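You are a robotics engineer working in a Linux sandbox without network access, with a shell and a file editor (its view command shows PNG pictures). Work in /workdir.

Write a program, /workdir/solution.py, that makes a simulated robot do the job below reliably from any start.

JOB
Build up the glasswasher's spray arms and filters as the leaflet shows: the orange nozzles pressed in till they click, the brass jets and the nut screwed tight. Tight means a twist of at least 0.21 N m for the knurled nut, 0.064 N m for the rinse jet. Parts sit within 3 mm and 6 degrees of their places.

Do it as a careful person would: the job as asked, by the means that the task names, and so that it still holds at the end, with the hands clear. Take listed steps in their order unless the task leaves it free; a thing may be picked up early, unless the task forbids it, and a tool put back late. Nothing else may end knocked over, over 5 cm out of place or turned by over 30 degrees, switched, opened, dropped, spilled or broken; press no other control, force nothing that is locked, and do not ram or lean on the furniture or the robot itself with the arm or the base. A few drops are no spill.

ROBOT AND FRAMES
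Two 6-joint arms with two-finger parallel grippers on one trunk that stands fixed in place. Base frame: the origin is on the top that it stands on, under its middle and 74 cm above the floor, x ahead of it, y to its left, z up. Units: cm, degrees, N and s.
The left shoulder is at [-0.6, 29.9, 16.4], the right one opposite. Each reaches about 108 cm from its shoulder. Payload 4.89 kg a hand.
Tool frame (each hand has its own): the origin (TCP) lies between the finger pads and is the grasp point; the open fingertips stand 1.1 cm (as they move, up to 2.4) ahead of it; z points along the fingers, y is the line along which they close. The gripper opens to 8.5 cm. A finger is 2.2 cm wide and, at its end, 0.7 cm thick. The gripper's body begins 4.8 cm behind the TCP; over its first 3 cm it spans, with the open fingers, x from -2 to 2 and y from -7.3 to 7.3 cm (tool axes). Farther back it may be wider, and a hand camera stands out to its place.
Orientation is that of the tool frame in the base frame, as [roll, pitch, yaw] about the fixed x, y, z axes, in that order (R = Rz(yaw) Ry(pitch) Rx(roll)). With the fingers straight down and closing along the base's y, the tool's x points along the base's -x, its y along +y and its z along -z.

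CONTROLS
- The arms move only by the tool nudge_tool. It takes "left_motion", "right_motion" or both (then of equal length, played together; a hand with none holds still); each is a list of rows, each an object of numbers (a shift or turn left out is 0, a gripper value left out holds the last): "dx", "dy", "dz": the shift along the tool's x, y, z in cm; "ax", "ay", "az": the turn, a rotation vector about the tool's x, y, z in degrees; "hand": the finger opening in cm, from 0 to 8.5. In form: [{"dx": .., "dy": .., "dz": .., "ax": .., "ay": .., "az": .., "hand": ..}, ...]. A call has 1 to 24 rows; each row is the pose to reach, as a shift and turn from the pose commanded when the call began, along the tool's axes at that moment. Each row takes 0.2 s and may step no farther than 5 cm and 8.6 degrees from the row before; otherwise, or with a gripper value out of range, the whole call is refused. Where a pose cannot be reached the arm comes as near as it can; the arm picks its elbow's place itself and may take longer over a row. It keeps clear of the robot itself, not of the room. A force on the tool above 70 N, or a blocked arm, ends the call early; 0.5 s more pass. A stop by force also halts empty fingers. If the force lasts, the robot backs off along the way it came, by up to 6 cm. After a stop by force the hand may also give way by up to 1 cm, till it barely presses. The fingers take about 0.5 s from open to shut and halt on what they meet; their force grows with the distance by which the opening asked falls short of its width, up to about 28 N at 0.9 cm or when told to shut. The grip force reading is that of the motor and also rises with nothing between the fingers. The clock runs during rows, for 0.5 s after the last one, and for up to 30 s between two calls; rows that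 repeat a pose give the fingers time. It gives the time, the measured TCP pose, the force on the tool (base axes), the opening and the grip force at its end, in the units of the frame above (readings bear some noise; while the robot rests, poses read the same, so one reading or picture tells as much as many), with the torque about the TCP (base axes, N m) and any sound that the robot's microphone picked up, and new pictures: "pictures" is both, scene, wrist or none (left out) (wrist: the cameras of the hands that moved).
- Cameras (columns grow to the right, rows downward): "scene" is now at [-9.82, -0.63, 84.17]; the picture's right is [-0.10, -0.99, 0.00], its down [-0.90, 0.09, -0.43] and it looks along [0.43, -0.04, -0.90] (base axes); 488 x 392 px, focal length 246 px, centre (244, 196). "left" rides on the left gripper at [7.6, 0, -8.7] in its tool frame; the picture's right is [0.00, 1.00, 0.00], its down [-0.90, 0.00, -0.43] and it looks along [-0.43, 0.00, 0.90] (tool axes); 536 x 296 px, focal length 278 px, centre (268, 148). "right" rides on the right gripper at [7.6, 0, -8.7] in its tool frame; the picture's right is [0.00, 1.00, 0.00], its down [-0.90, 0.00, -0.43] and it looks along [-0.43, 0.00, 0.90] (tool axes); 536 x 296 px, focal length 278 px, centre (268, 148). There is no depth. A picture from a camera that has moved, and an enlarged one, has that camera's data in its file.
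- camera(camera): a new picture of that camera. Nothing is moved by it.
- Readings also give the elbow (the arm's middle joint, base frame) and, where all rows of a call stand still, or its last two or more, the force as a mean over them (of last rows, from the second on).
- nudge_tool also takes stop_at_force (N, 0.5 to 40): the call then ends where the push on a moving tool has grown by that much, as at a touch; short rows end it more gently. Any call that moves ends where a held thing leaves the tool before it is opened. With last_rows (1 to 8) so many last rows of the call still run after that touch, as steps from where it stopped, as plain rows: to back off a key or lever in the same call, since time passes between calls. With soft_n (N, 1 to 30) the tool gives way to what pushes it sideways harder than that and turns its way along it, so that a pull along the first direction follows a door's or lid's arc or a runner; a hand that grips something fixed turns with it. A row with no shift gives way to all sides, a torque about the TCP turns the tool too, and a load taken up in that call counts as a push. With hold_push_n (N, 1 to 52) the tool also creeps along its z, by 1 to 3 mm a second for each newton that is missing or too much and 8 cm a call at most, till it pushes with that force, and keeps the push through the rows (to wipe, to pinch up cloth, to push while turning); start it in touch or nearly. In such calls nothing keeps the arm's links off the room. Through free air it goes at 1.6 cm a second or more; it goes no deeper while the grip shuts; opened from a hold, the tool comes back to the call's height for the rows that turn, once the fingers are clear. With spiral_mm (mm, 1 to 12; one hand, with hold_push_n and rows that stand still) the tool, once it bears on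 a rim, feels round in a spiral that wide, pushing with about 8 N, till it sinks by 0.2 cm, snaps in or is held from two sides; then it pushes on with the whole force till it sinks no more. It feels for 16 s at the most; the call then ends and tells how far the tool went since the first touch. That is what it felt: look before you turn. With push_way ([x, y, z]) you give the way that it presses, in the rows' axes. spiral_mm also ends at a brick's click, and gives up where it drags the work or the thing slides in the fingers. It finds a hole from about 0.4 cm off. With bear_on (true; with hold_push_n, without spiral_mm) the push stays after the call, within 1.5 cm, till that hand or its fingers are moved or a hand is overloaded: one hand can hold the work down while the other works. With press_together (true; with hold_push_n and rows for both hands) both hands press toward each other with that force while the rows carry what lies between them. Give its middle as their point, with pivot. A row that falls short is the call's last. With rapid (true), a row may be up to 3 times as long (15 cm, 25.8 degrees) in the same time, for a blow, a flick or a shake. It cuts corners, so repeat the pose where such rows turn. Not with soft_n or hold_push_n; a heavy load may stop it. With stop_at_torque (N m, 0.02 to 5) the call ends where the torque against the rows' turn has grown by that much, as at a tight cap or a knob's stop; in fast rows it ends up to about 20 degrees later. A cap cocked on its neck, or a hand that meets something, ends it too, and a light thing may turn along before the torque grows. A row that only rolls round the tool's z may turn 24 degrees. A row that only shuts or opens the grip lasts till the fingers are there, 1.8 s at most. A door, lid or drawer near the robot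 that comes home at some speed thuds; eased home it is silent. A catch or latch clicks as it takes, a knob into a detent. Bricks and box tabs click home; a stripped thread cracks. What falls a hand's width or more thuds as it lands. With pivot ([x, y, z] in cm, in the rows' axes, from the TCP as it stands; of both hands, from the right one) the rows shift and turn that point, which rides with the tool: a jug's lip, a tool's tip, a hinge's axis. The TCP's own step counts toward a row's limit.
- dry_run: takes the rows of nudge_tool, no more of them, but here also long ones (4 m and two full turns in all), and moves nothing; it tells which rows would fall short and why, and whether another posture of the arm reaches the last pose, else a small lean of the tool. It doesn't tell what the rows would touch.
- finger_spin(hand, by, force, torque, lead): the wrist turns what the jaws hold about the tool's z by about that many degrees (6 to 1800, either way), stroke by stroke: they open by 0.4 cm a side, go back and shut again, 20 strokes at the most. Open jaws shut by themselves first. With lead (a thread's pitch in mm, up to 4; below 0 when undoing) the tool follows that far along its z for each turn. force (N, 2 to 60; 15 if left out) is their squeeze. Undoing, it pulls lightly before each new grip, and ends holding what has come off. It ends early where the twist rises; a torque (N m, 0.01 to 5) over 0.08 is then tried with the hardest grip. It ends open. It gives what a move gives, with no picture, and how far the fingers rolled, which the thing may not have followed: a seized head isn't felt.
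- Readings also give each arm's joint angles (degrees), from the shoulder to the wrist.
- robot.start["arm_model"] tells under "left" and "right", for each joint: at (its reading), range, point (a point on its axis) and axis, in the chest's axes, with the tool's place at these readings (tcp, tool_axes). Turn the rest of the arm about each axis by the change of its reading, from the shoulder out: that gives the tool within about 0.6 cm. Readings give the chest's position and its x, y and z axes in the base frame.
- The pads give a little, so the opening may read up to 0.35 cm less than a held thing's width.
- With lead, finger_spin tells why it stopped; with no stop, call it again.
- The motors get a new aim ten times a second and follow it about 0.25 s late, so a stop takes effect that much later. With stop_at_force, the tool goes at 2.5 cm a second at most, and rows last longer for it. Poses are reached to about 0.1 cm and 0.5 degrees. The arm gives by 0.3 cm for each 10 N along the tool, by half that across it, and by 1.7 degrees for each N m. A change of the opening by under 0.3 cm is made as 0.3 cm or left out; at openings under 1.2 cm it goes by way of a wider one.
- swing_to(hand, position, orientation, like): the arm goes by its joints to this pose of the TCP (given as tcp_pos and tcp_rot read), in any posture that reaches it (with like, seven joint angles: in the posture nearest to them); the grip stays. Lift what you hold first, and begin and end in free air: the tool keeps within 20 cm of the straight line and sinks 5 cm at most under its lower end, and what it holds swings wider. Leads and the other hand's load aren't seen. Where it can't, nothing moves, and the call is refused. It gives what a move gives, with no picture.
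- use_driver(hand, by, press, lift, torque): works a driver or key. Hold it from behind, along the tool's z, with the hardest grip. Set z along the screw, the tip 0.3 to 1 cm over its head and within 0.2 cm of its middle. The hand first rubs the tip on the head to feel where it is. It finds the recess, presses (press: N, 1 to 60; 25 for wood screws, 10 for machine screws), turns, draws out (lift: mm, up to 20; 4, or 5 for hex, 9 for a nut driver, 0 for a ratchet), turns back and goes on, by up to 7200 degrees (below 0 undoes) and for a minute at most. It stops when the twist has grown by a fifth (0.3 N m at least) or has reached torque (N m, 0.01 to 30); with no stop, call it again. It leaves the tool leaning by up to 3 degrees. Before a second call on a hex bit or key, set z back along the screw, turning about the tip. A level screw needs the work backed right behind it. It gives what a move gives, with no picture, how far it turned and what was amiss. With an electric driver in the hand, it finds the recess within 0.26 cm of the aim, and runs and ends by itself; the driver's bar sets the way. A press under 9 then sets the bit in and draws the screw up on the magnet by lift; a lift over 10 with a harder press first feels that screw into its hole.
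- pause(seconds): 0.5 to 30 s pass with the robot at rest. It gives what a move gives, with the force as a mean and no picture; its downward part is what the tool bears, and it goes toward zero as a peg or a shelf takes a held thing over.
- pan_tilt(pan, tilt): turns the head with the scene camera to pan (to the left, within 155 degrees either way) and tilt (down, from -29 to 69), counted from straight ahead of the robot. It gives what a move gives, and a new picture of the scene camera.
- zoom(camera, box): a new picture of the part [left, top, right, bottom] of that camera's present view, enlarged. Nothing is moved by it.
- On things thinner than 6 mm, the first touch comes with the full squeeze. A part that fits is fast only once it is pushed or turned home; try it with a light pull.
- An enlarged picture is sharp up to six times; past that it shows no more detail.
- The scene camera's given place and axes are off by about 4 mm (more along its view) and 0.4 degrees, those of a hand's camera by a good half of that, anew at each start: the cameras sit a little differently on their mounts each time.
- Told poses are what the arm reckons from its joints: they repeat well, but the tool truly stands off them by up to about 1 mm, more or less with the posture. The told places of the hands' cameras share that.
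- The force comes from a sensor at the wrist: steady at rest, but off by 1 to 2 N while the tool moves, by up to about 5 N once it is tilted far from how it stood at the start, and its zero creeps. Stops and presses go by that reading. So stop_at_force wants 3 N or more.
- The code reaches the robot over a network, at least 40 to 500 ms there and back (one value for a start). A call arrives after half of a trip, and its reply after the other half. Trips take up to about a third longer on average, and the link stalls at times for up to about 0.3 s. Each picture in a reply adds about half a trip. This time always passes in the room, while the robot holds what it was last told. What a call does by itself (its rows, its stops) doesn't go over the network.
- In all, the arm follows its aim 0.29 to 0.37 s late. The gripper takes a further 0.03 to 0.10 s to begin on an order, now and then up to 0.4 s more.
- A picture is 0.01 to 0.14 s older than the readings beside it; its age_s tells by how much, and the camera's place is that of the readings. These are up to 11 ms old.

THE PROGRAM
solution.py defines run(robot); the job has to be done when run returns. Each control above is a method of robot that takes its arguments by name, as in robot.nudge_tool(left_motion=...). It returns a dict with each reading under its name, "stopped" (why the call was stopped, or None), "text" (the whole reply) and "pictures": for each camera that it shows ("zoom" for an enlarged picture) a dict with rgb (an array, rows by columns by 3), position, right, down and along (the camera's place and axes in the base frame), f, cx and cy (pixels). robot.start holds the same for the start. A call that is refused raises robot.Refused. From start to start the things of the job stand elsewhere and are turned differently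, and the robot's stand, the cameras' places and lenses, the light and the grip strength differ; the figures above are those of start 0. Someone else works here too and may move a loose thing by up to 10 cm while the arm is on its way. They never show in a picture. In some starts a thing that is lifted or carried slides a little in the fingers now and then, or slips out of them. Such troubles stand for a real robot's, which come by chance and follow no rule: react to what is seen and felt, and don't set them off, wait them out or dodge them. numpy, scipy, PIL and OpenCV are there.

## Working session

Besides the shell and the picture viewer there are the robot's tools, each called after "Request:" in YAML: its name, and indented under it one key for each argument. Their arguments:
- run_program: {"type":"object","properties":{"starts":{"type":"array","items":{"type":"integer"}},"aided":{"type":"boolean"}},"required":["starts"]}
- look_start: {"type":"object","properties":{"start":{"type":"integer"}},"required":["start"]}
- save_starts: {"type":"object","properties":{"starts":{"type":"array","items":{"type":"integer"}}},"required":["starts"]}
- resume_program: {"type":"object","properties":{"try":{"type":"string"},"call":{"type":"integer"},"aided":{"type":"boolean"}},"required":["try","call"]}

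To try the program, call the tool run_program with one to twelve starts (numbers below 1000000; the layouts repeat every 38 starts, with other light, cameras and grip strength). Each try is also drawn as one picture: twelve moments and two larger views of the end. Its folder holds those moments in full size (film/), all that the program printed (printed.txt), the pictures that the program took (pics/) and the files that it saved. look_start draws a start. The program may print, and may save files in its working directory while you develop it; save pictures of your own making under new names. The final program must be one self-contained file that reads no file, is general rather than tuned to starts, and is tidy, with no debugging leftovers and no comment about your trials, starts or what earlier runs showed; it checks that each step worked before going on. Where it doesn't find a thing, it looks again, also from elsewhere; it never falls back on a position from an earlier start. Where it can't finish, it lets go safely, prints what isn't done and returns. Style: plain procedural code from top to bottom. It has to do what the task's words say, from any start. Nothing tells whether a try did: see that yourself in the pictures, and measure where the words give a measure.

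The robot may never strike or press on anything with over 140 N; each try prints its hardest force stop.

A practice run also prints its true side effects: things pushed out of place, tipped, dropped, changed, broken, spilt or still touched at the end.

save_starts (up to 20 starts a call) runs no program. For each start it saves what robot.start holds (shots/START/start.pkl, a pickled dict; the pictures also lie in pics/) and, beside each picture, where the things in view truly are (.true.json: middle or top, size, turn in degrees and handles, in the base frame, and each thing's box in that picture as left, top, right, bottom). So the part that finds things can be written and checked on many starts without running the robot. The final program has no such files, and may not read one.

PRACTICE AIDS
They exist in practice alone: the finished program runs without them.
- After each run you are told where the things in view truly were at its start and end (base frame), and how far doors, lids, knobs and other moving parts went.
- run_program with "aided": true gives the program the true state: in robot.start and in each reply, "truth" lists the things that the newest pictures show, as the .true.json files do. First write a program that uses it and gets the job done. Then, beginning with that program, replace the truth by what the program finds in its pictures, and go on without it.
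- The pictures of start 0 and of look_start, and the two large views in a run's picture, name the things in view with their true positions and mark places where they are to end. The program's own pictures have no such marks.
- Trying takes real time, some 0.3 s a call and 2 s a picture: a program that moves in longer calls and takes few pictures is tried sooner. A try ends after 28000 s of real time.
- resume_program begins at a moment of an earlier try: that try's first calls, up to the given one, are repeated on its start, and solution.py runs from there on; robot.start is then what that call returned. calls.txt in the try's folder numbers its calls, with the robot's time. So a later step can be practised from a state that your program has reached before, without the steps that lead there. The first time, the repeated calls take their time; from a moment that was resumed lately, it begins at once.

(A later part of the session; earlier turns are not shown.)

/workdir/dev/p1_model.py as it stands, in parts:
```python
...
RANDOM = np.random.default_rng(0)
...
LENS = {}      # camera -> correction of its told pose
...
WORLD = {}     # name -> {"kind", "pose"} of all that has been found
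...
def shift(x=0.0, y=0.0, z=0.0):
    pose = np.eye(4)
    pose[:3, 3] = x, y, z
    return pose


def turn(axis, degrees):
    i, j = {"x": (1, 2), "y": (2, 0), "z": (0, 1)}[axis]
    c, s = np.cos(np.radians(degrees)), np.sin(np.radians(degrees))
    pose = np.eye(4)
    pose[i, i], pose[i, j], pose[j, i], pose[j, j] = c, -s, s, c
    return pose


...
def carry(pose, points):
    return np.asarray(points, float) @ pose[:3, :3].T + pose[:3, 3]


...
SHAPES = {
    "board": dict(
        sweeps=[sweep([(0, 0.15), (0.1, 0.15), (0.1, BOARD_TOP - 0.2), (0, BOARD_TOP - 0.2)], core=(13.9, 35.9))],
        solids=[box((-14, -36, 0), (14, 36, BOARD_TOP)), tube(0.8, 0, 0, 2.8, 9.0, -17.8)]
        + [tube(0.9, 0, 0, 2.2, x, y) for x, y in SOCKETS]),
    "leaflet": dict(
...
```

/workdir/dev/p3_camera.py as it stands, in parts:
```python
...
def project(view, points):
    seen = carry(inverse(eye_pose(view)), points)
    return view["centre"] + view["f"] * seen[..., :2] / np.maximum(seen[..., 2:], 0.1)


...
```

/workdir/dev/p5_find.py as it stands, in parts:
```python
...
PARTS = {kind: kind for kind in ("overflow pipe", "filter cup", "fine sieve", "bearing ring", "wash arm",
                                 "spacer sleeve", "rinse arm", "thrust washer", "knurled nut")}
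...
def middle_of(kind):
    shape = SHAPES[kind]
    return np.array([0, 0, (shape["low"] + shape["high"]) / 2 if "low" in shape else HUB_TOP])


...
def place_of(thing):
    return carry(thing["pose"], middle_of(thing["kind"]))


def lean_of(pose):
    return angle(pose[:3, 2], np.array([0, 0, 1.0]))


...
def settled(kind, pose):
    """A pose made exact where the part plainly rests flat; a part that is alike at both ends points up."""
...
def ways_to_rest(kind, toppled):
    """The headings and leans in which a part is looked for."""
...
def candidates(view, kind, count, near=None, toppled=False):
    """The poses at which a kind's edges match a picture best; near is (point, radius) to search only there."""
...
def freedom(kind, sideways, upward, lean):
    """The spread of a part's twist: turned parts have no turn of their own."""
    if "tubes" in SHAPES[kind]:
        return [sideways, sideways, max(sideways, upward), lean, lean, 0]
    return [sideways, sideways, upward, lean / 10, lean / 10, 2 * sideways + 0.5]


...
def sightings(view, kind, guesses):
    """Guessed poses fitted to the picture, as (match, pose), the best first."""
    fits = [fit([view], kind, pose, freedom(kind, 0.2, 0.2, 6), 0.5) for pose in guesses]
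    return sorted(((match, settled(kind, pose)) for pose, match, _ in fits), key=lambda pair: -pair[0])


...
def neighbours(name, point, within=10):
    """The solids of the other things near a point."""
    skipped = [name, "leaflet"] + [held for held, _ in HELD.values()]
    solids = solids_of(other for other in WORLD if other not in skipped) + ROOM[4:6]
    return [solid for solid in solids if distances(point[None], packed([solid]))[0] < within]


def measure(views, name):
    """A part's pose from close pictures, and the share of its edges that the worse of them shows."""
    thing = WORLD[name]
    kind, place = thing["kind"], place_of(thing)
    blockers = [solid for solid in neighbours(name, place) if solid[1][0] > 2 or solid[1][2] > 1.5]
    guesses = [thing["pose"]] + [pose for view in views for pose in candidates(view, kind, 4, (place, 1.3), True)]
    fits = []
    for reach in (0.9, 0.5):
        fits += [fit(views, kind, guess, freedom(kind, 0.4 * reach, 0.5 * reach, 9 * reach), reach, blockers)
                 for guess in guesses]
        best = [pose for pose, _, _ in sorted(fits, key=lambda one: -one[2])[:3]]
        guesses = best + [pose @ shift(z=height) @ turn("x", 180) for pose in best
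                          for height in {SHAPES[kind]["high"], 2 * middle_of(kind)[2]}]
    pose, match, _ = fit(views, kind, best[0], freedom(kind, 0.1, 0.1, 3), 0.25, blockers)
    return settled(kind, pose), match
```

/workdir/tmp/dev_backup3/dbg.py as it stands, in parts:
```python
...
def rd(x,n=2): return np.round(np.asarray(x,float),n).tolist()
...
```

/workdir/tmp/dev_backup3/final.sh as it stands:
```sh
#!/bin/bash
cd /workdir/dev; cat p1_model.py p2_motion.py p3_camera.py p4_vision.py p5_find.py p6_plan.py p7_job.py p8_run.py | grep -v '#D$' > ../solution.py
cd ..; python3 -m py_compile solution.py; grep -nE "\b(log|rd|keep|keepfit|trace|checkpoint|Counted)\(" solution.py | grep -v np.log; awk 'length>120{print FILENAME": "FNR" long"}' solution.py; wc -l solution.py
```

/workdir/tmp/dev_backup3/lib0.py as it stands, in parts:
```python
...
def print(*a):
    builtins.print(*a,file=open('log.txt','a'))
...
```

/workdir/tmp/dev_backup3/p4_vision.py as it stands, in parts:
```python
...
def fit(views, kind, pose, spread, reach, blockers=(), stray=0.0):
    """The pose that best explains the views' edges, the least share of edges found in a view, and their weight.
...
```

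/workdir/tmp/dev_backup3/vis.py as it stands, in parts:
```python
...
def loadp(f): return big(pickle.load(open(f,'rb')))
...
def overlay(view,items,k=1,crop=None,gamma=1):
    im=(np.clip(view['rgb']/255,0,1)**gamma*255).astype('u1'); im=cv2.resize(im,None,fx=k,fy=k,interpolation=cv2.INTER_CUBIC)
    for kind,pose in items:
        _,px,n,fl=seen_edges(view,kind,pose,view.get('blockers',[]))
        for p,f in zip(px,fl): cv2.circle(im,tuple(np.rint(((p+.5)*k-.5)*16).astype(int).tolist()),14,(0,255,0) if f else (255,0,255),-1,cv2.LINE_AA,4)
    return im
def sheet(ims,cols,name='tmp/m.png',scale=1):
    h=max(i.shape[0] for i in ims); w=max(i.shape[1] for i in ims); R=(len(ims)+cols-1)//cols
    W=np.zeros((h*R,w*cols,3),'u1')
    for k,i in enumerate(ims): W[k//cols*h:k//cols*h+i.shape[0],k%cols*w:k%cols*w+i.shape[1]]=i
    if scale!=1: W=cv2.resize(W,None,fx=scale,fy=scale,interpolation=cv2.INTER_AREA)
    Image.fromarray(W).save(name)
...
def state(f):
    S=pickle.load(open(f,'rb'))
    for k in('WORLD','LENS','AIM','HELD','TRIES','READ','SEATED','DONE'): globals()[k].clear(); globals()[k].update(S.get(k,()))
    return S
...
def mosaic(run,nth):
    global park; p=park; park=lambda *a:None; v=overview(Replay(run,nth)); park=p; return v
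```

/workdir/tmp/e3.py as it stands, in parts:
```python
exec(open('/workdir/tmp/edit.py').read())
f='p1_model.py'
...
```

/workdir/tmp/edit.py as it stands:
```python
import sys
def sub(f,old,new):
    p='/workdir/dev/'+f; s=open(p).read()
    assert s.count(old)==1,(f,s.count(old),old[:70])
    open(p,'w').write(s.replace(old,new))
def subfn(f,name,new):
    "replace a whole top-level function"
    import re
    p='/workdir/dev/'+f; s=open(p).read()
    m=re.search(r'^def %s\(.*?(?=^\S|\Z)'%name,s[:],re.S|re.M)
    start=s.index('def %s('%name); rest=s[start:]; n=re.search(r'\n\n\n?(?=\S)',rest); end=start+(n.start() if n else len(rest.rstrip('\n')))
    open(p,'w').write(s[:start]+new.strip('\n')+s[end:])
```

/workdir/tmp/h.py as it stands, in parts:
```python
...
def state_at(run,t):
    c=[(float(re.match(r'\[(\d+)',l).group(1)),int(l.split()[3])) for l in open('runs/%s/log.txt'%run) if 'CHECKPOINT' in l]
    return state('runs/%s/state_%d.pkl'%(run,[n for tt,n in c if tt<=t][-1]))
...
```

View /workdir/tmp/m.png

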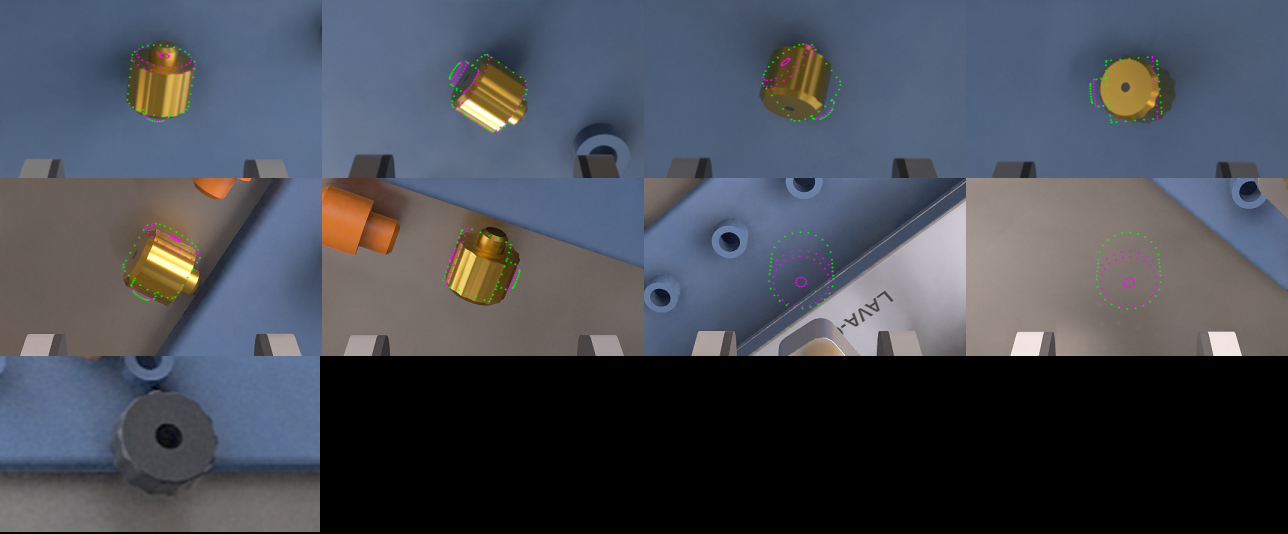

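```bash
cd /workdir; python3 - <<'EOF'
exec(open('/workdir/tmp/edit.py').read())
subfn('p5_find.py','measure','''
def measure(views, name):
    """A part's pose from close pictures, and the share of its edges that the worse of them shows."""
    thing = WORLD[name]
    kind, place = thing["kind"], place_of(thing)
    blockers = [solid for solid in neighbours(name, place) if solid[1][0] > 2 or solid[1][2] > 1.5]
    guesses = [thing["pose"]] + [pose for view in views for pose in candidates(view, kind, 4, (place, 1.3), True)]
    fits = []
    for _ in range(3 if "tubes" in SHAPES[kind] else 1):
        for reach in (0.9, 0.5):
            fits += [fit(views, kind, guess, freedom(kind, 0.4 * reach, 0.5 * reach, 9 * reach), reach, blockers)
                     for guess in guesses]
            best = [pose for pose, _, _ in sorted(fits, key=lambda one: -one[2])[:3]]
            guesses = best + [pose @ shift(z=height) @ turn("x", 180) for pose in best
                              for height in {SHAPES[kind]["high"], 2 * middle_of(kind)[2]}]
        pose, match, _ = fit(views, kind, best[0], freedom(kind, 0.1, 0.1, 3), 0.25, blockers)
        if match > 0.75:
            break
        middle = shift(*carry(pose, middle_of(kind))) @ turn("z", RANDOM.uniform(0, 360))
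        guesses = [middle @ turn("z", yaw) @ turn("y", lean) @ shift(*-middle_of(kind))
                   for yaw, lean in ways_to_rest(kind, True)]
    return settled(kind, pose), match
''')
EOF
cat > tmp/a.py <<'EOF'
__name__='x'; exec(open('tmp/h.py').read())
fs=sorted(glob.glob('runs/03[34]_start*/loc_*.pkl'))[int(sys.argv[1])::2]
for f in fs:
    F=loadp(f); LENS.clear(); LENS.update(F['lens']); WORLD.clear(); WORLD.update(F['world']); t0=time.time()
    p,m=measure(F['views'],F['name']); k=PARTS[F['name']]; print(f[5:],k,rd(carry(p,middle_of(k)),1),round(lean_of(p)),rd(m),'%.0fs'%(time.time()-t0),flush=True)
EOF
(python3 tmp/a.py 0 > tmp/1.txt 2>&1 & python3 tmp/a.py 1 > tmp/2.txt 2>&1; wait); sort tmp/1.txt tmp/2.txt
cat > tmp/b.py <<'EOF'
__name__='x'; exec(open('tmp/h.py').read())
S=state('runs/034_start12/'+sorted([f for f in os.listdir('runs/034_start12') if f.startswith('state')],key=lambda f:int(f[6:-4]))[0]); print({n:(rd(place_of(WORLD[n]),1),rd(WORLD[n].get('match',0))) for n in ('knurled nut','spacer sleeve','filter cup') if n in WORLD})
v=mosaic('034_start12',0)
for k in ('knurled nut','spacer sleeve'): print([(rd(m),rd(carry(p,middle_of(k)),1),round(lean_of(p))) for m,p in sightings(v,k,candidates(v,k,8))])
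EOF
python3 tmp/b.py; grep -E "located (spacer|knurled)" runs/034_start12/log.txt | head -2; grep -c survey runs/034_start12/log.txt
```

```text
033_start5/loc_2372.pkl rinse jet [17.8, -11.9, 2.1] 0 0.77 2s
033_start5/loc_2400.pkl rinse jet [49.5, 2.9, -0.2] 96 0.3 3s
034_start12/loc_1375.pkl knurled nut [23.3, 1.5, 4.5] 72 0.48 5s
034_start12/loc_1402.pkl knurled nut [31.7, -1.0, 5.8] 59 0.43 4s
034_start12/loc_1435.pkl knurled nut [19.7, -2.0, 0.3] 101 0.3 4s
034_start12/loc_1473.pkl knurled nut [10.9, -6.4, 1.9] 100 0.14 4s
034_start12/loc_1502.pkl knurled nut [19.6, -3.1, 5.6] 41 0.33 4s
034_start12/loc_1757.pkl rinse jet [12.1, -24.6, 1.0] 0 0.11 3s
034_start14/loc_1397.pkl wash nozzle [23.3, 25.0, 24.1] 73 0.35 3s
034_start14/loc_3543.pkl wash nozzle [20.4, 45.2, 0.4] 90 0.39 3s
034_start17/loc_0432.pkl rinse jet [15.2, -9.4, 0.9] 90 0.88 1s
034_start17/loc_2357.pkl rinse jet [19.5, 9.7, 16.4] 75 0.28 2s
034_start8/loc_2391.pkl rinse jet [21.7, -27.5, 2.1] 90 0.87 1s
034_start8/loc_2572.pkl rinse jet [29.8, 33.1, 1.9] 5 0.08 3s
034_start8/loc_2604.pkl rinse jet [35.0, 28.8, 2.1] 100 0.4 3s
034_start8/loc_3185.pkl rinse jet [35.3, 28.5, 2.3] 72 0.5 3s
{'spacer sleeve': ([22.2, -39.4, 1.1], 0.88), 'filter cup': ([30.5, -38.9, 1.9], 0.92)}
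[(0.86, [49.4, -29.5, 0.9], 6), (0.79, [22.6, -39.8, 1.2], 56), (0.7, [21.7, -38.9, 1.6], 41), (0.7, [21.8, -38.8, 1.3], 28), (0.69, [21.7, -38.8, 1.3], 18), (0.66, [31.7, -39.6, 1.3], 24), (0.65, [49.1, -29.2, 1.4], 49), (0.64, [49.1, -29.4, 1.5], 43)]
[(0.88, [22.2, -39.4, 1.1], 0), (0.67, [21.7, -38.7, 1.9], 51), (0.66, [21.9, -38.7, 2.0], 38), (0.62, [31.7, -39.8, 1.6], 20), (0.57, [31.9, -39.5, 1.6], 25), (0.56, [49.3, -29.2, 1.1], 0), (0.55, [31.5, -39.6, 2.0], 45), (0.52, [48.9, -29.2, 1.8], 39)]
[1199] located spacer sleeve [22.28, -39.28, 1.1] 0.0 0.87
[1376] located knurled nut [23.3, 2.14, 4.48] 72.01 0.27
13
```

```bash
cd /workdir; cat > tmp/b.py <<'EOF'
__name__='x'; exec(open('tmp/h.py').read())
ims=[]
for run,t,n in (('034_start14',700,2),('034_start19',700,0)):
    state_at(run,t); v=mosaic(run,n)['whole']; k=2; im=overlay(v,[],k,gamma=.7)
    for x in range(-20,81,10):
        for y in range(-80,81,10):
            p=(project(v,[(x,y,0)])[0]+.5)*k; cv2.circle(im,(int(p[0]),int(p[1])),2,(255,0,0) if x and y else (0,255,0),-1)
    ims.append(im[200:,100:876])
sheet(ims,2)
EOF
python3 tmp/b.py
```

```text
(no output)
```

View /workdir/tmp/m.png

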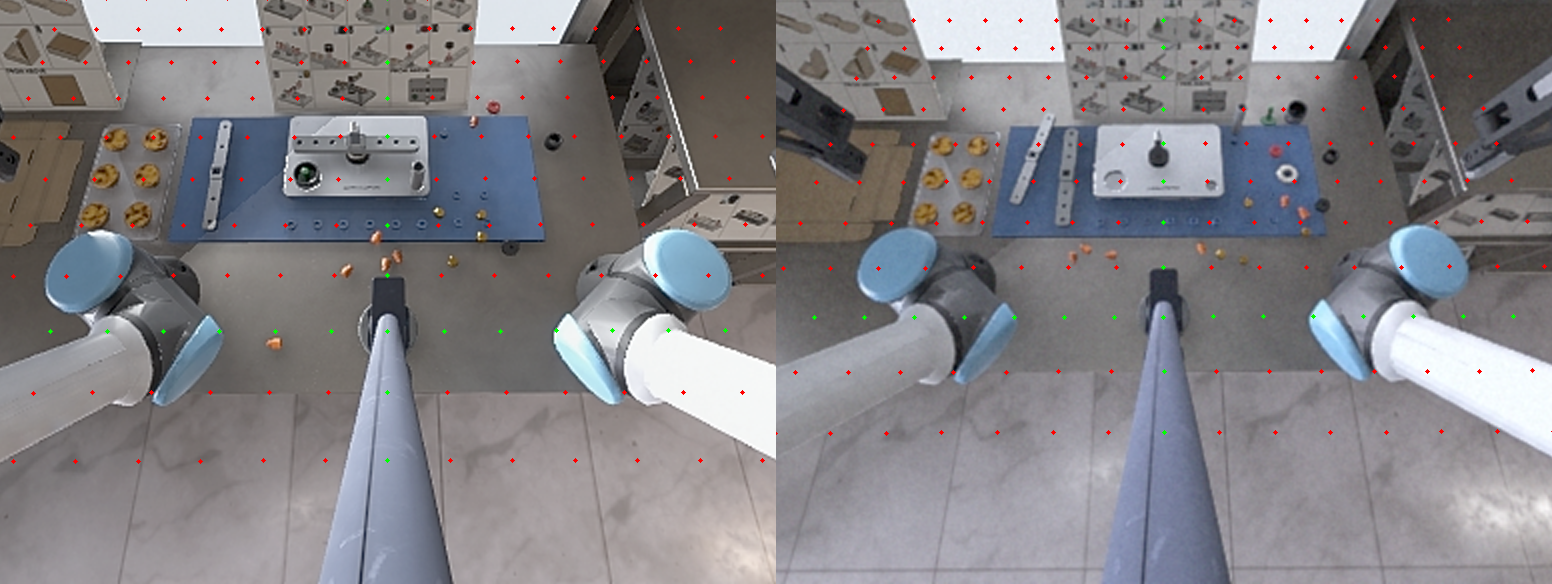

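```bash
cd /workdir/dev; wc -l *.py; cat p1_model.py
```

```text
    41 dbg.py
    44 dims.py
     9 last.py
    88 lib0.py
    15 meas.py
    17 mont.py
    19 ortho.py
   348 p1_model.py
   167 p2_motion.py
   109 p3_camera.py
   217 p4_vision.py
   313 p5_find.py
   220 p6_plan.py
   590 p7_job.py
    17 p8_run.py
    17 t1.py
    42 t2.py
    17 t3.py
    20 t4.py
    19 t5.py
    27 t6.py
    47 t7.py
    11 t8.py
    22 t9.py
    46 vis.py
  2482 total
"""Build up the glasswasher's spray arms and filters as the leaflet shows.

The head camera finds the parts and the hand cameras measure them, both by fitting
edge models. Every move is planned clear of what was found. Units: cm, degrees, N.
Poses are 4 x 4 matrices; a part's z axis points up when it is in its place.
"""
import itertools
import re

import cv2
import numpy as np
from scipy import ndimage
from scipy.optimize import linear_sum_assignment
from scipy.spatial import KDTree
from scipy.spatial.transform import Rotation

RANDOM = np.random.default_rng(0)
READ = {}      # the latest readings
HEARD = []     # the snaps and clicks so far
AIM = {}       # hand -> the pose last commanded
AIM_WEIGHT = dict(left=1, right=1)  # on how many readings that pose rests
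ASKED = {}     # hand -> the opening last commanded
LENS = {}      # camera -> correction of its told pose
FIRST = {}     # camera -> its first picture
WORLD = {}     # name -> {"kind", "pose"} of all that has been found
HELD = {}      # hand -> (name, pose in the tool's frame)
SEATED = {}    # name -> pose, relative to its place, of a part that has been put there
DONE = set()   # the names of the parts that are home and fast
TRIES = {}     # name -> setbacks so far
REFUTED = []   # (kind, point) where a close look did not find that kind
BUMPED = []    # the tool's poses that the fingers could not get to


# ---------------------------------------------------------------- poses

def shift(x=0.0, y=0.0, z=0.0):
    pose = np.eye(4)
    pose[:3, 3] = x, y, z
    return pose


def turn(axis, degrees):
    i, j = {"x": (1, 2), "y": (2, 0), "z": (0, 1)}[axis]
    c, s = np.cos(np.radians(degrees)), np.sin(np.radians(degrees))
    pose = np.eye(4)
    pose[i, i], pose[i, j], pose[j, i], pose[j, j] = c, -s, s, c
    return pose


def from_twist(twist):
    """The pose of a shift and a rotation vector."""
    pose = shift(*twist[:3])
    pose[:3, :3] = Rotation.from_rotvec(twist[3:], degrees=True).as_matrix()
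    return pose


def to_twist(pose):
    return np.r_[pose[:3, 3], Rotation.from_matrix(pose[:3, :3]).as_rotvec(degrees=True)]


def inverse(pose):
    result = np.eye(4)
    result[:3, :3] = pose[:3, :3].T
    result[:3, 3] = -pose[:3, 3] @ pose[:3, :3]
    return result


def carry(pose, points):
    return np.asarray(points, float) @ pose[:3, :3].T + pose[:3, 3]


def length(vectors):
    return np.linalg.norm(vectors, axis=-1)


def angle(a, b):
    return np.degrees(np.arccos(np.clip(a @ b / length(a) / length(b), -1, 1)))


def heading(vector):
    return np.degrees(np.arctan2(vector[1], vector[0]))


def downward(yaw=0.0, tilt=0.0):
    """Fingers down; a tilt above zero leans the gripper's body toward its camera's side."""
    return turn("z", yaw) @ turn("y", 180 - tilt)


# ---------------------------------------------------------------- shapes

def box(low, high, pose=np.eye(4)):
    """A solid is (pose, half sizes, ring radius); a box has a ring radius below zero."""
    low, high = np.array(low, float), np.array(high, float)
    return pose @ shift(*(low + high) / 2), (high - low) / 2, -1.0


def tube(outer, inner, low, high, x=0.0, y=0.0, pose=np.eye(4)):
    inner = inner or -outer
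    half = np.array([(outer - inner) / 2, 1e3, (high - low) / 2])
    return pose @ shift(x, y, (low + high) / 2), half, (outer + inner) / 2


def placed(solids, pose):
    return [(pose @ own, half, ring) for own, half, ring in solids]


def packed(solids):
    poses, halves, rings = (np.array(column) for column in zip(*solids))
    return np.linalg.inv(poses)[:, :3].astype("f4"), halves.astype("f4"), rings.astype("f4")


def distances(points, pack):
    """Signed distance from each point to the nearest solid."""
    inverses, halves, rings = pack
    local = inverses[:, :, :3] @ points.T.astype("f4") + inverses[:, :, 3:]
    round_ = rings >= 0
    local[round_, 0] = np.hypot(local[round_, 0], local[round_, 1]) - rings[round_, None]
    over = np.abs(local) - halves[:, :, None]
    return (np.sqrt((np.maximum(over, 0) ** 2).sum(1)) + np.minimum(over.max(1), 0)).min(0)


def sweep(profile, x=0.0, y=0.0, core=(0.0, 0.0), pose=np.eye(4)):
    """A profile of (radius, height), led round a point or round a rectangle of half sizes core.

    It runs upward on outer walls; its two ends only give the slopes of the outermost faces.
    """
    return np.array(profile, float), np.array(core, float), pose @ shift(x, y)


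def hole_profile(radius, top):
    return [(radius + 1, top), (radius, top), (radius, top - 1)]


def round_shape(profile, tubes):
    """A turned part, from its visible profile and its tubes (outer, inner, low, high)."""
    tubes = np.array(tubes, float)
    return dict(sweeps=[sweep(profile)], solids=[tube(*one) for one in tubes], tubes=tubes,
                radius=tubes[:, 0].max(), low=tubes[:, 2].min(), high=tubes[:, 3].max())


def ring_shape(outer, inner, height, c=0.05, d=0.1):
    loop = [(inner + d, 0), (outer - c, 0), (outer, c), (outer, height - c), (outer - c, height),
            (inner + d, height), (inner, height - d), (inner, d)]
    return round_shape(loop + loop[:2], [(outer, inner, 0, height)])


def plug_shape(head, c, peg, depth, d, dot):
    profile = [(0, -depth), (peg - d, -depth), (peg, d - depth), (peg, 0), (head, 0), (head, 1.4 - c),
               (head - c, 1.4), (0, 1.4)]
    shape = round_shape(profile, [(head, 0, 0, 1.4), (peg, 0, -depth, 0)])
    shape["sweeps"].append(sweep([(0.5, 1.4), (dot, 1.4), (0, 1.4)]))
    return shape


def arm_shape(half_width, thick, hub, hub_half, corner, holes, bore):
    sweeps = [sweep([(0, 0), (1.0, 0), (1.0, thick), (0, thick)], core=(11.0, half_width - 1.0)),
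              sweep([(corner, thick - 1), (corner, hub), (0, hub)], core=(hub_half - corner, half_width - corner)),
              sweep(hole_profile(0.02, hub), core=(0.78, 0.78))]
    sweeps += [sweep(hole_profile(bore, thick), x) for x in holes]
    solids = [box((-12, -half_width, 0), (12, half_width, thick)),
              box((-hub_half, -half_width, 0), (hub_half, half_width, hub))]
    return dict(sweeps=sweeps, solids=solids, radius=half_width, low=0.0, high=hub, holes=holes, thick=thick)


BOARD_TOP, PLATE_TOP, HUB_TOP, SQUARE_TOP, THREAD_TOP = 1.2, 3.4, 5.4, 13.0, 15.4
CUP_SEAT, PIPE_SEAT = (-5.2, 9.5), (-6.6, -11.5)
SOCKETS = ([(-10.7, 12.0 - 4.8 * i) for i in range(6)]
           + [(x, y) for x in (-10.0, -4.5) for y in (-19.0, -24.5)])
TRAY = box((-15, 38, -3), (14, 70, 3))     # beside the board, with tarts on it
LEAFLET_FACE = shift(-9.65) @ turn("y", 27)

SHAPES = {
    "board": dict(
        sweeps=[sweep([(0, 0.15), (0.1, 0.15), (0.1, BOARD_TOP - 0.2), (0, BOARD_TOP - 0.2)], core=(13.9, 35.9))],
        solids=[box((-14, -36, 0), (14, 36, BOARD_TOP)), tube(0.8, 0, 0, 2.8, 9.0, -17.8)]
        + [tube(0.9, 0, 0, 2.2, x, y) for x, y in SOCKETS]),
    "leaflet": dict(
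        sweeps=[sweep([(0.1, -0.3), (0.1, 0), (0, 0)], -14.85, core=(14.75, 20.9),
                      pose=LEAFLET_FACE @ turn("y", 90) @ turn("x", 180))],
        solids=[box((0, -21, -3), (9, 21, 29.7), LEAFLET_FACE), box((3, -21, -3), (10, 21, 24))]),
    "plate": dict(
        sweeps=[sweep([(1.5, 0), (1.5, PLATE_TOP - 0.05), (0, PLATE_TOP)], core=(7.5, 12.5)),
                sweep(hole_profile(2.49, PLATE_TOP - 0.02), *CUP_SEAT),
                sweep(hole_profile(1.27, PLATE_TOP - 0.02), *PIPE_SEAT),
                sweep([(3, PLATE_TOP), (2.39, PLATE_TOP), (2.39, HUB_TOP - 0.15), (2.24, HUB_TOP), (0, HUB_TOP)]),
                sweep([(1, HUB_TOP), (0.02, HUB_TOP), (0.02, SQUARE_TOP - 0.3), (-0.16, SQUARE_TOP),
                       (-0.5, SQUARE_TOP)], core=(0.76, 0.76)),
                sweep([(0.6, SQUARE_TOP), (0.38, SQUARE_TOP), (0.38, THREAD_TOP - 0.28), (0.27, THREAD_TOP),
                       (0, THREAD_TOP)])],
        solids=[box((-9, -14, 0), (9, 14, PLATE_TOP)), tube(2.4, 0, 0, HUB_TOP),
                box((-0.75, -0.75, 0), (0.75, 0.75, SQUARE_TOP - 0.1)), tube(0.4, 0, 0, THREAD_TOP)]),
    "overflow pipe": ring_shape(1.2, 0.86, 9.0, 0.12, 0.01),
    "filter cup": round_shape([(0, 0), (2.15, 0), (2.4, 0.25), (2.4, 0.7), (2.4, 3.2), (2.4, 3.8), (2.19, 3.8),
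                               (2.035, 3.65), (2.035, 1)], [(2.4, 2.035, 0, 3.8), (2.4, 0, 0, 0.3)]),
    "fine sieve": round_shape([(0, 0), (1.75, 0), (2.0, 0.25), (2.0, 0.6), (0.65, 0.6), (0.65, 4.05), (0.5, 4.2),
                               (0, 4.2)], [(2.0, 0, 0, 0.6), (0.65, 0, 0, 4.2)]),
    "bearing ring": ring_shape(2.1, 1.165, 1.0),
    "wash arm": arm_shape(1.5, 1.6, 2.4, 1.88, 0.6, (-10.7, -7.6, -4.5, 4.5, 7.6, 10.7), 0.5),
    "wash nozzle": plug_shape(0.8, 0.185, 0.5, 0.9, 0.13, 0.27),
    "spacer sleeve": ring_shape(1.645, 1.17, 2.2),
    "rinse arm": arm_shape(1.2, 1.4, 2.0, 1.7, 0.4, (-10.5, -5.8, 5.8, 10.5), 0.39),
    "thrust washer": ring_shape(1.4, 0.44, 1.0),
    "knurled nut": round_shape([(0, 0.63), (1.56, 0.63), (1.56, 1.82), (1.48, 1.9), (0.425, 1.9), (0.425, 1)],
                               [(1.56, 0.425, 0.63, 1.9), (1.1, 0.425, 0, 0.63)]),
    "rinse jet": plug_shape(0.87, 0.12, 0.38, 0.5, 0.1, 0.14),
}


# ---------------------------------------------------------------- the robot's body

SIDE = {"left": -1, "right": 1}
OTHER = {"left": "right", "right": "left"}
JOINT_LOW = np.array([-165, -90, 8, -60, 10, -170])
JOINT_HIGH = np.array([165, 105, 158, 265, 165, 170])
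PARKED = np.array([40.0, -35, 70, 35, 90, 40])
CAMERA = shift(7.6, 0, -8.7) @ turn("y", -25.5) @ turn("z", 90)
ROOM = [box((-40, -90, -9), (90, 90, 0)),                     # the table
        box((66, -90, 0), (90, 90, 120)),                     # the window
        box((18, -90, 0), (90, -59, 120)),                    # the shelf
        box((40, 48, 0), (90, 90, 30)),                       # the next job's things
        tube(5.5, 0, 0, 10), box((0, -2.7, 7), (7.7, 2.7, 10.5)),           # the head's stand
        tube(3.0, 0, 0, 80, pose=shift(0, 0, 10) @ turn("y", -11))]


def arm_frames(hand, q):
    """Frames at the shoulder, the elbow, the first wrist joint and the tool."""
    side = SIDE[hand]
    shoulder = shift(6, -42 * side, 16.4) @ turn("z", side * q[0]) @ turn("y", q[1])
    elbow = shoulder @ shift(z=42.5) @ turn("y", q[2])
    wrist = elbow @ shift(z=39.2) @ turn("y", -q[3])
    tool = (wrist @ shift(10, 13.4 * side) @ turn("x", side * (90 - q[4])) @ turn("y", 180)
            @ turn("z", side * q[5]) @ shift(z=24.2))
    return shoulder, elbow, wrist, tool


def joints_for(hand, tool):
    """The joint angles that reach a pose with the elbow up, or None."""
    side = SIDE[hand]
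    wrist = carry(tool, (0, 0, -24.2)) - (6, -42 * side, 16.4)
    radius = length(wrist[:2])
    if radius < 16:
        return None
    swing = heading(wrist) - side * np.degrees(np.arcsin(13.4 / radius))
    m = turn("z", -swing) @ tool @ turn("y", 180)
    pitch, roll, spin = np.degrees([np.arctan2(m[0, 2], m[2, 2]), np.arcsin(np.clip(-m[1, 2], -1, 1)),
                                    np.arctan2(m[1, 0], m[1, 1])])
    x, _, z = carry(turn("z", -swing), wrist) - carry(turn("y", pitch), (10, 0, 0))
    bend = (x * x + z * z - 42.5 ** 2 - 39.2 ** 2) / (2 * 42.5 * 39.2)
    if abs(bend) > 1:
        return None
    elbow = np.degrees(np.arccos(bend))
    lift = np.degrees(np.arctan2(x, z) - np.arctan2(39.2 * np.sqrt(1 - bend ** 2), 42.5 + 39.2 * bend))
    q = np.array([side * swing, lift, elbow, lift + elbow - pitch, 90 - side * roll, -side * spin])
    return q if (q > JOINT_LOW).all() and (q < JOINT_HIGH).all() else None


def joints_now(hand):
    return np.delete(READ[hand + "_joint angles"], 2)


def tool_now(hand):
    pose = shift(*READ[hand + "_tcp_pos"])
    pose[:3, :3] = Rotation.from_euler("xyz", READ[hand + "_tcp_rot"], degrees=True).as_matrix()
    return pose


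def fingertip(opening):
    """How far the fingertips stand ahead of the TCP."""
    return np.sqrt(5.75 ** 2 - (opening / 2 - 0.55) ** 2) - 3.3


def finger_solids(opening):
    tip, half = fingertip(opening), opening / 2
    finger = [box((-1.1, half, tip - 0.6), (1.1, half + 0.7, tip)),
              box((-1.3, half, tip - 6), (1.3, half + 1.5, tip - 0.6))]
    return finger + placed(finger, turn("z", 180))


def hand_balls(opening):
    """Balls (x, y, z, radius with a margin) that cover the gripper, in the tool's frame."""
    tip, half = fingertip(opening), opening / 2
    balls = [(x, half + y, tip - z, 0.04) for x in (-1.1, -0.37, 0.37, 1.1)
             for y, z in ((0, 0), (0.7, 0), (0, 0.6), (1.05, 0.58), (1.35, 0.75), (1.35, 1.6), (0, 1.6),
                          (1.35, 2.5), (0, 2.7), (1.4, 3.6))]
    balls += [(0, half + 1.3, tip - 5.1, 2.0), (0, 5.0 + half / 5, -5.6, 2.2), (0, 4.8 + half / 5, -7.8, 2.2),
              (0, (half + 6) / 2, -4.3, 2.0), (0, 1.1, -6.9, 2.2), (0, 2.8, -6.9, 2.2), (0, 1.8, -9.2, 2.7),
              (-4.1, 0.6, -9.8, 2.2), (-4.1, 0.6, -11.4, 2.2)]
    balls += [(x, -y, z, r) for x, y, z, r in balls]
    balls += [(7.9, 0, -10.3, 3.0), (5, 0, -12, 2.0), (0, 0, -12, 4.4), (0, 0, -15, 4.6), (0, 0, -18.5, 5.0),
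              (0, 0, -22, 5.2), (0, 0, -26, 5.4)]
    return np.array(balls)


def forearm_balls(hand, q):
    side = SIDE[hand]
    _, elbow, wrist, _ = arm_frames(hand, q)
    centres = np.r_[carry(elbow, [(0, 0, z) for z in (40, 33, 27, 21, 14, 7, 0)]),
                    carry(wrist, [(0, 6.5 * side, 0), (-2, 13.4 * side, 0), (4, 13.4 * side, 0)])]
    return np.c_[centres, [7.6] + [5.6] * 9]


def upper_arm(hand, q, margin=0.0):
    """The solids of an upper arm, its shoulder and its base, grown by a margin."""
    side, shoulder = SIDE[hand], arm_frames(hand, q)[0]
    return [tube(5.4 + margin, 0, 0, 42.5, 0, 13.8 * side, shoulder),
            tube(6.2 + margin, 0, 0, 21 + margin, pose=shoulder @ turn("x", -90 * side)),
            tube(7.6 + 0.85 * margin, 0, 0, 23 + margin, 6, -42 * side)]


def moved_balls(pose, balls):
    return np.c_[carry(pose, balls[:, :3]), balls[:, 3]]


def least_gap(balls, pack):
    return (distances(balls[:, :3], pack) - balls[:, 3]).min()


def part_balls(kind):
    shape = SHAPES[kind]
    if "holes" in shape:
        return np.array([(x, 0, 1.2, 1.8) for x in np.linspace(-11, 11, 12)])
    return np.array([(outer * np.cos(a), outer * np.sin(a), z, 0.0) for outer, _, low, high in shape["tubes"]
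                     for a in np.arange(12) * np.pi / 6 for z in np.linspace(low, high, int(high - low) // 2 + 2)])


def obstacles(hand, without=(), idle=PARKED, margin=3.0):
    """All that this hand and its arm must keep clear of, with the other arm at the angles idle."""
    solids = list(ROOM)
    skipped = set(without) | {name for name, _ in HELD.values()}
    for name, thing in WORLD.items():
        if name not in skipped:
            solids += placed(SHAPES[thing["kind"]]["solids"], thing["pose"])
    if "board" in WORLD:
        solids += placed([TRAY], WORLD["board"]["pose"])
    _, elbow, _, tool = arm_frames(OTHER[hand], idle)
    solids += upper_arm(OTHER[hand], idle, margin)
    solids += [tube(6, 0, -6, 45, pose=elbow), tube(10, 0, -30, 2, pose=tool)]
    return packed(solids)


def clearance(hand, tool, balls, pack, q=None):
    """The least gap round the gripper's balls and its arm at a pose; below zero where it won't do."""
    q = joints_for(hand, tool) if q is None else q
    if q is None:
        return -99.0
    gripper = moved_balls(tool, balls)
    return min(least_gap(np.r_[gripper, forearm_balls(hand, q)], pack),
               least_gap(gripper, packed(upper_arm(hand, q, 1.4))))
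```

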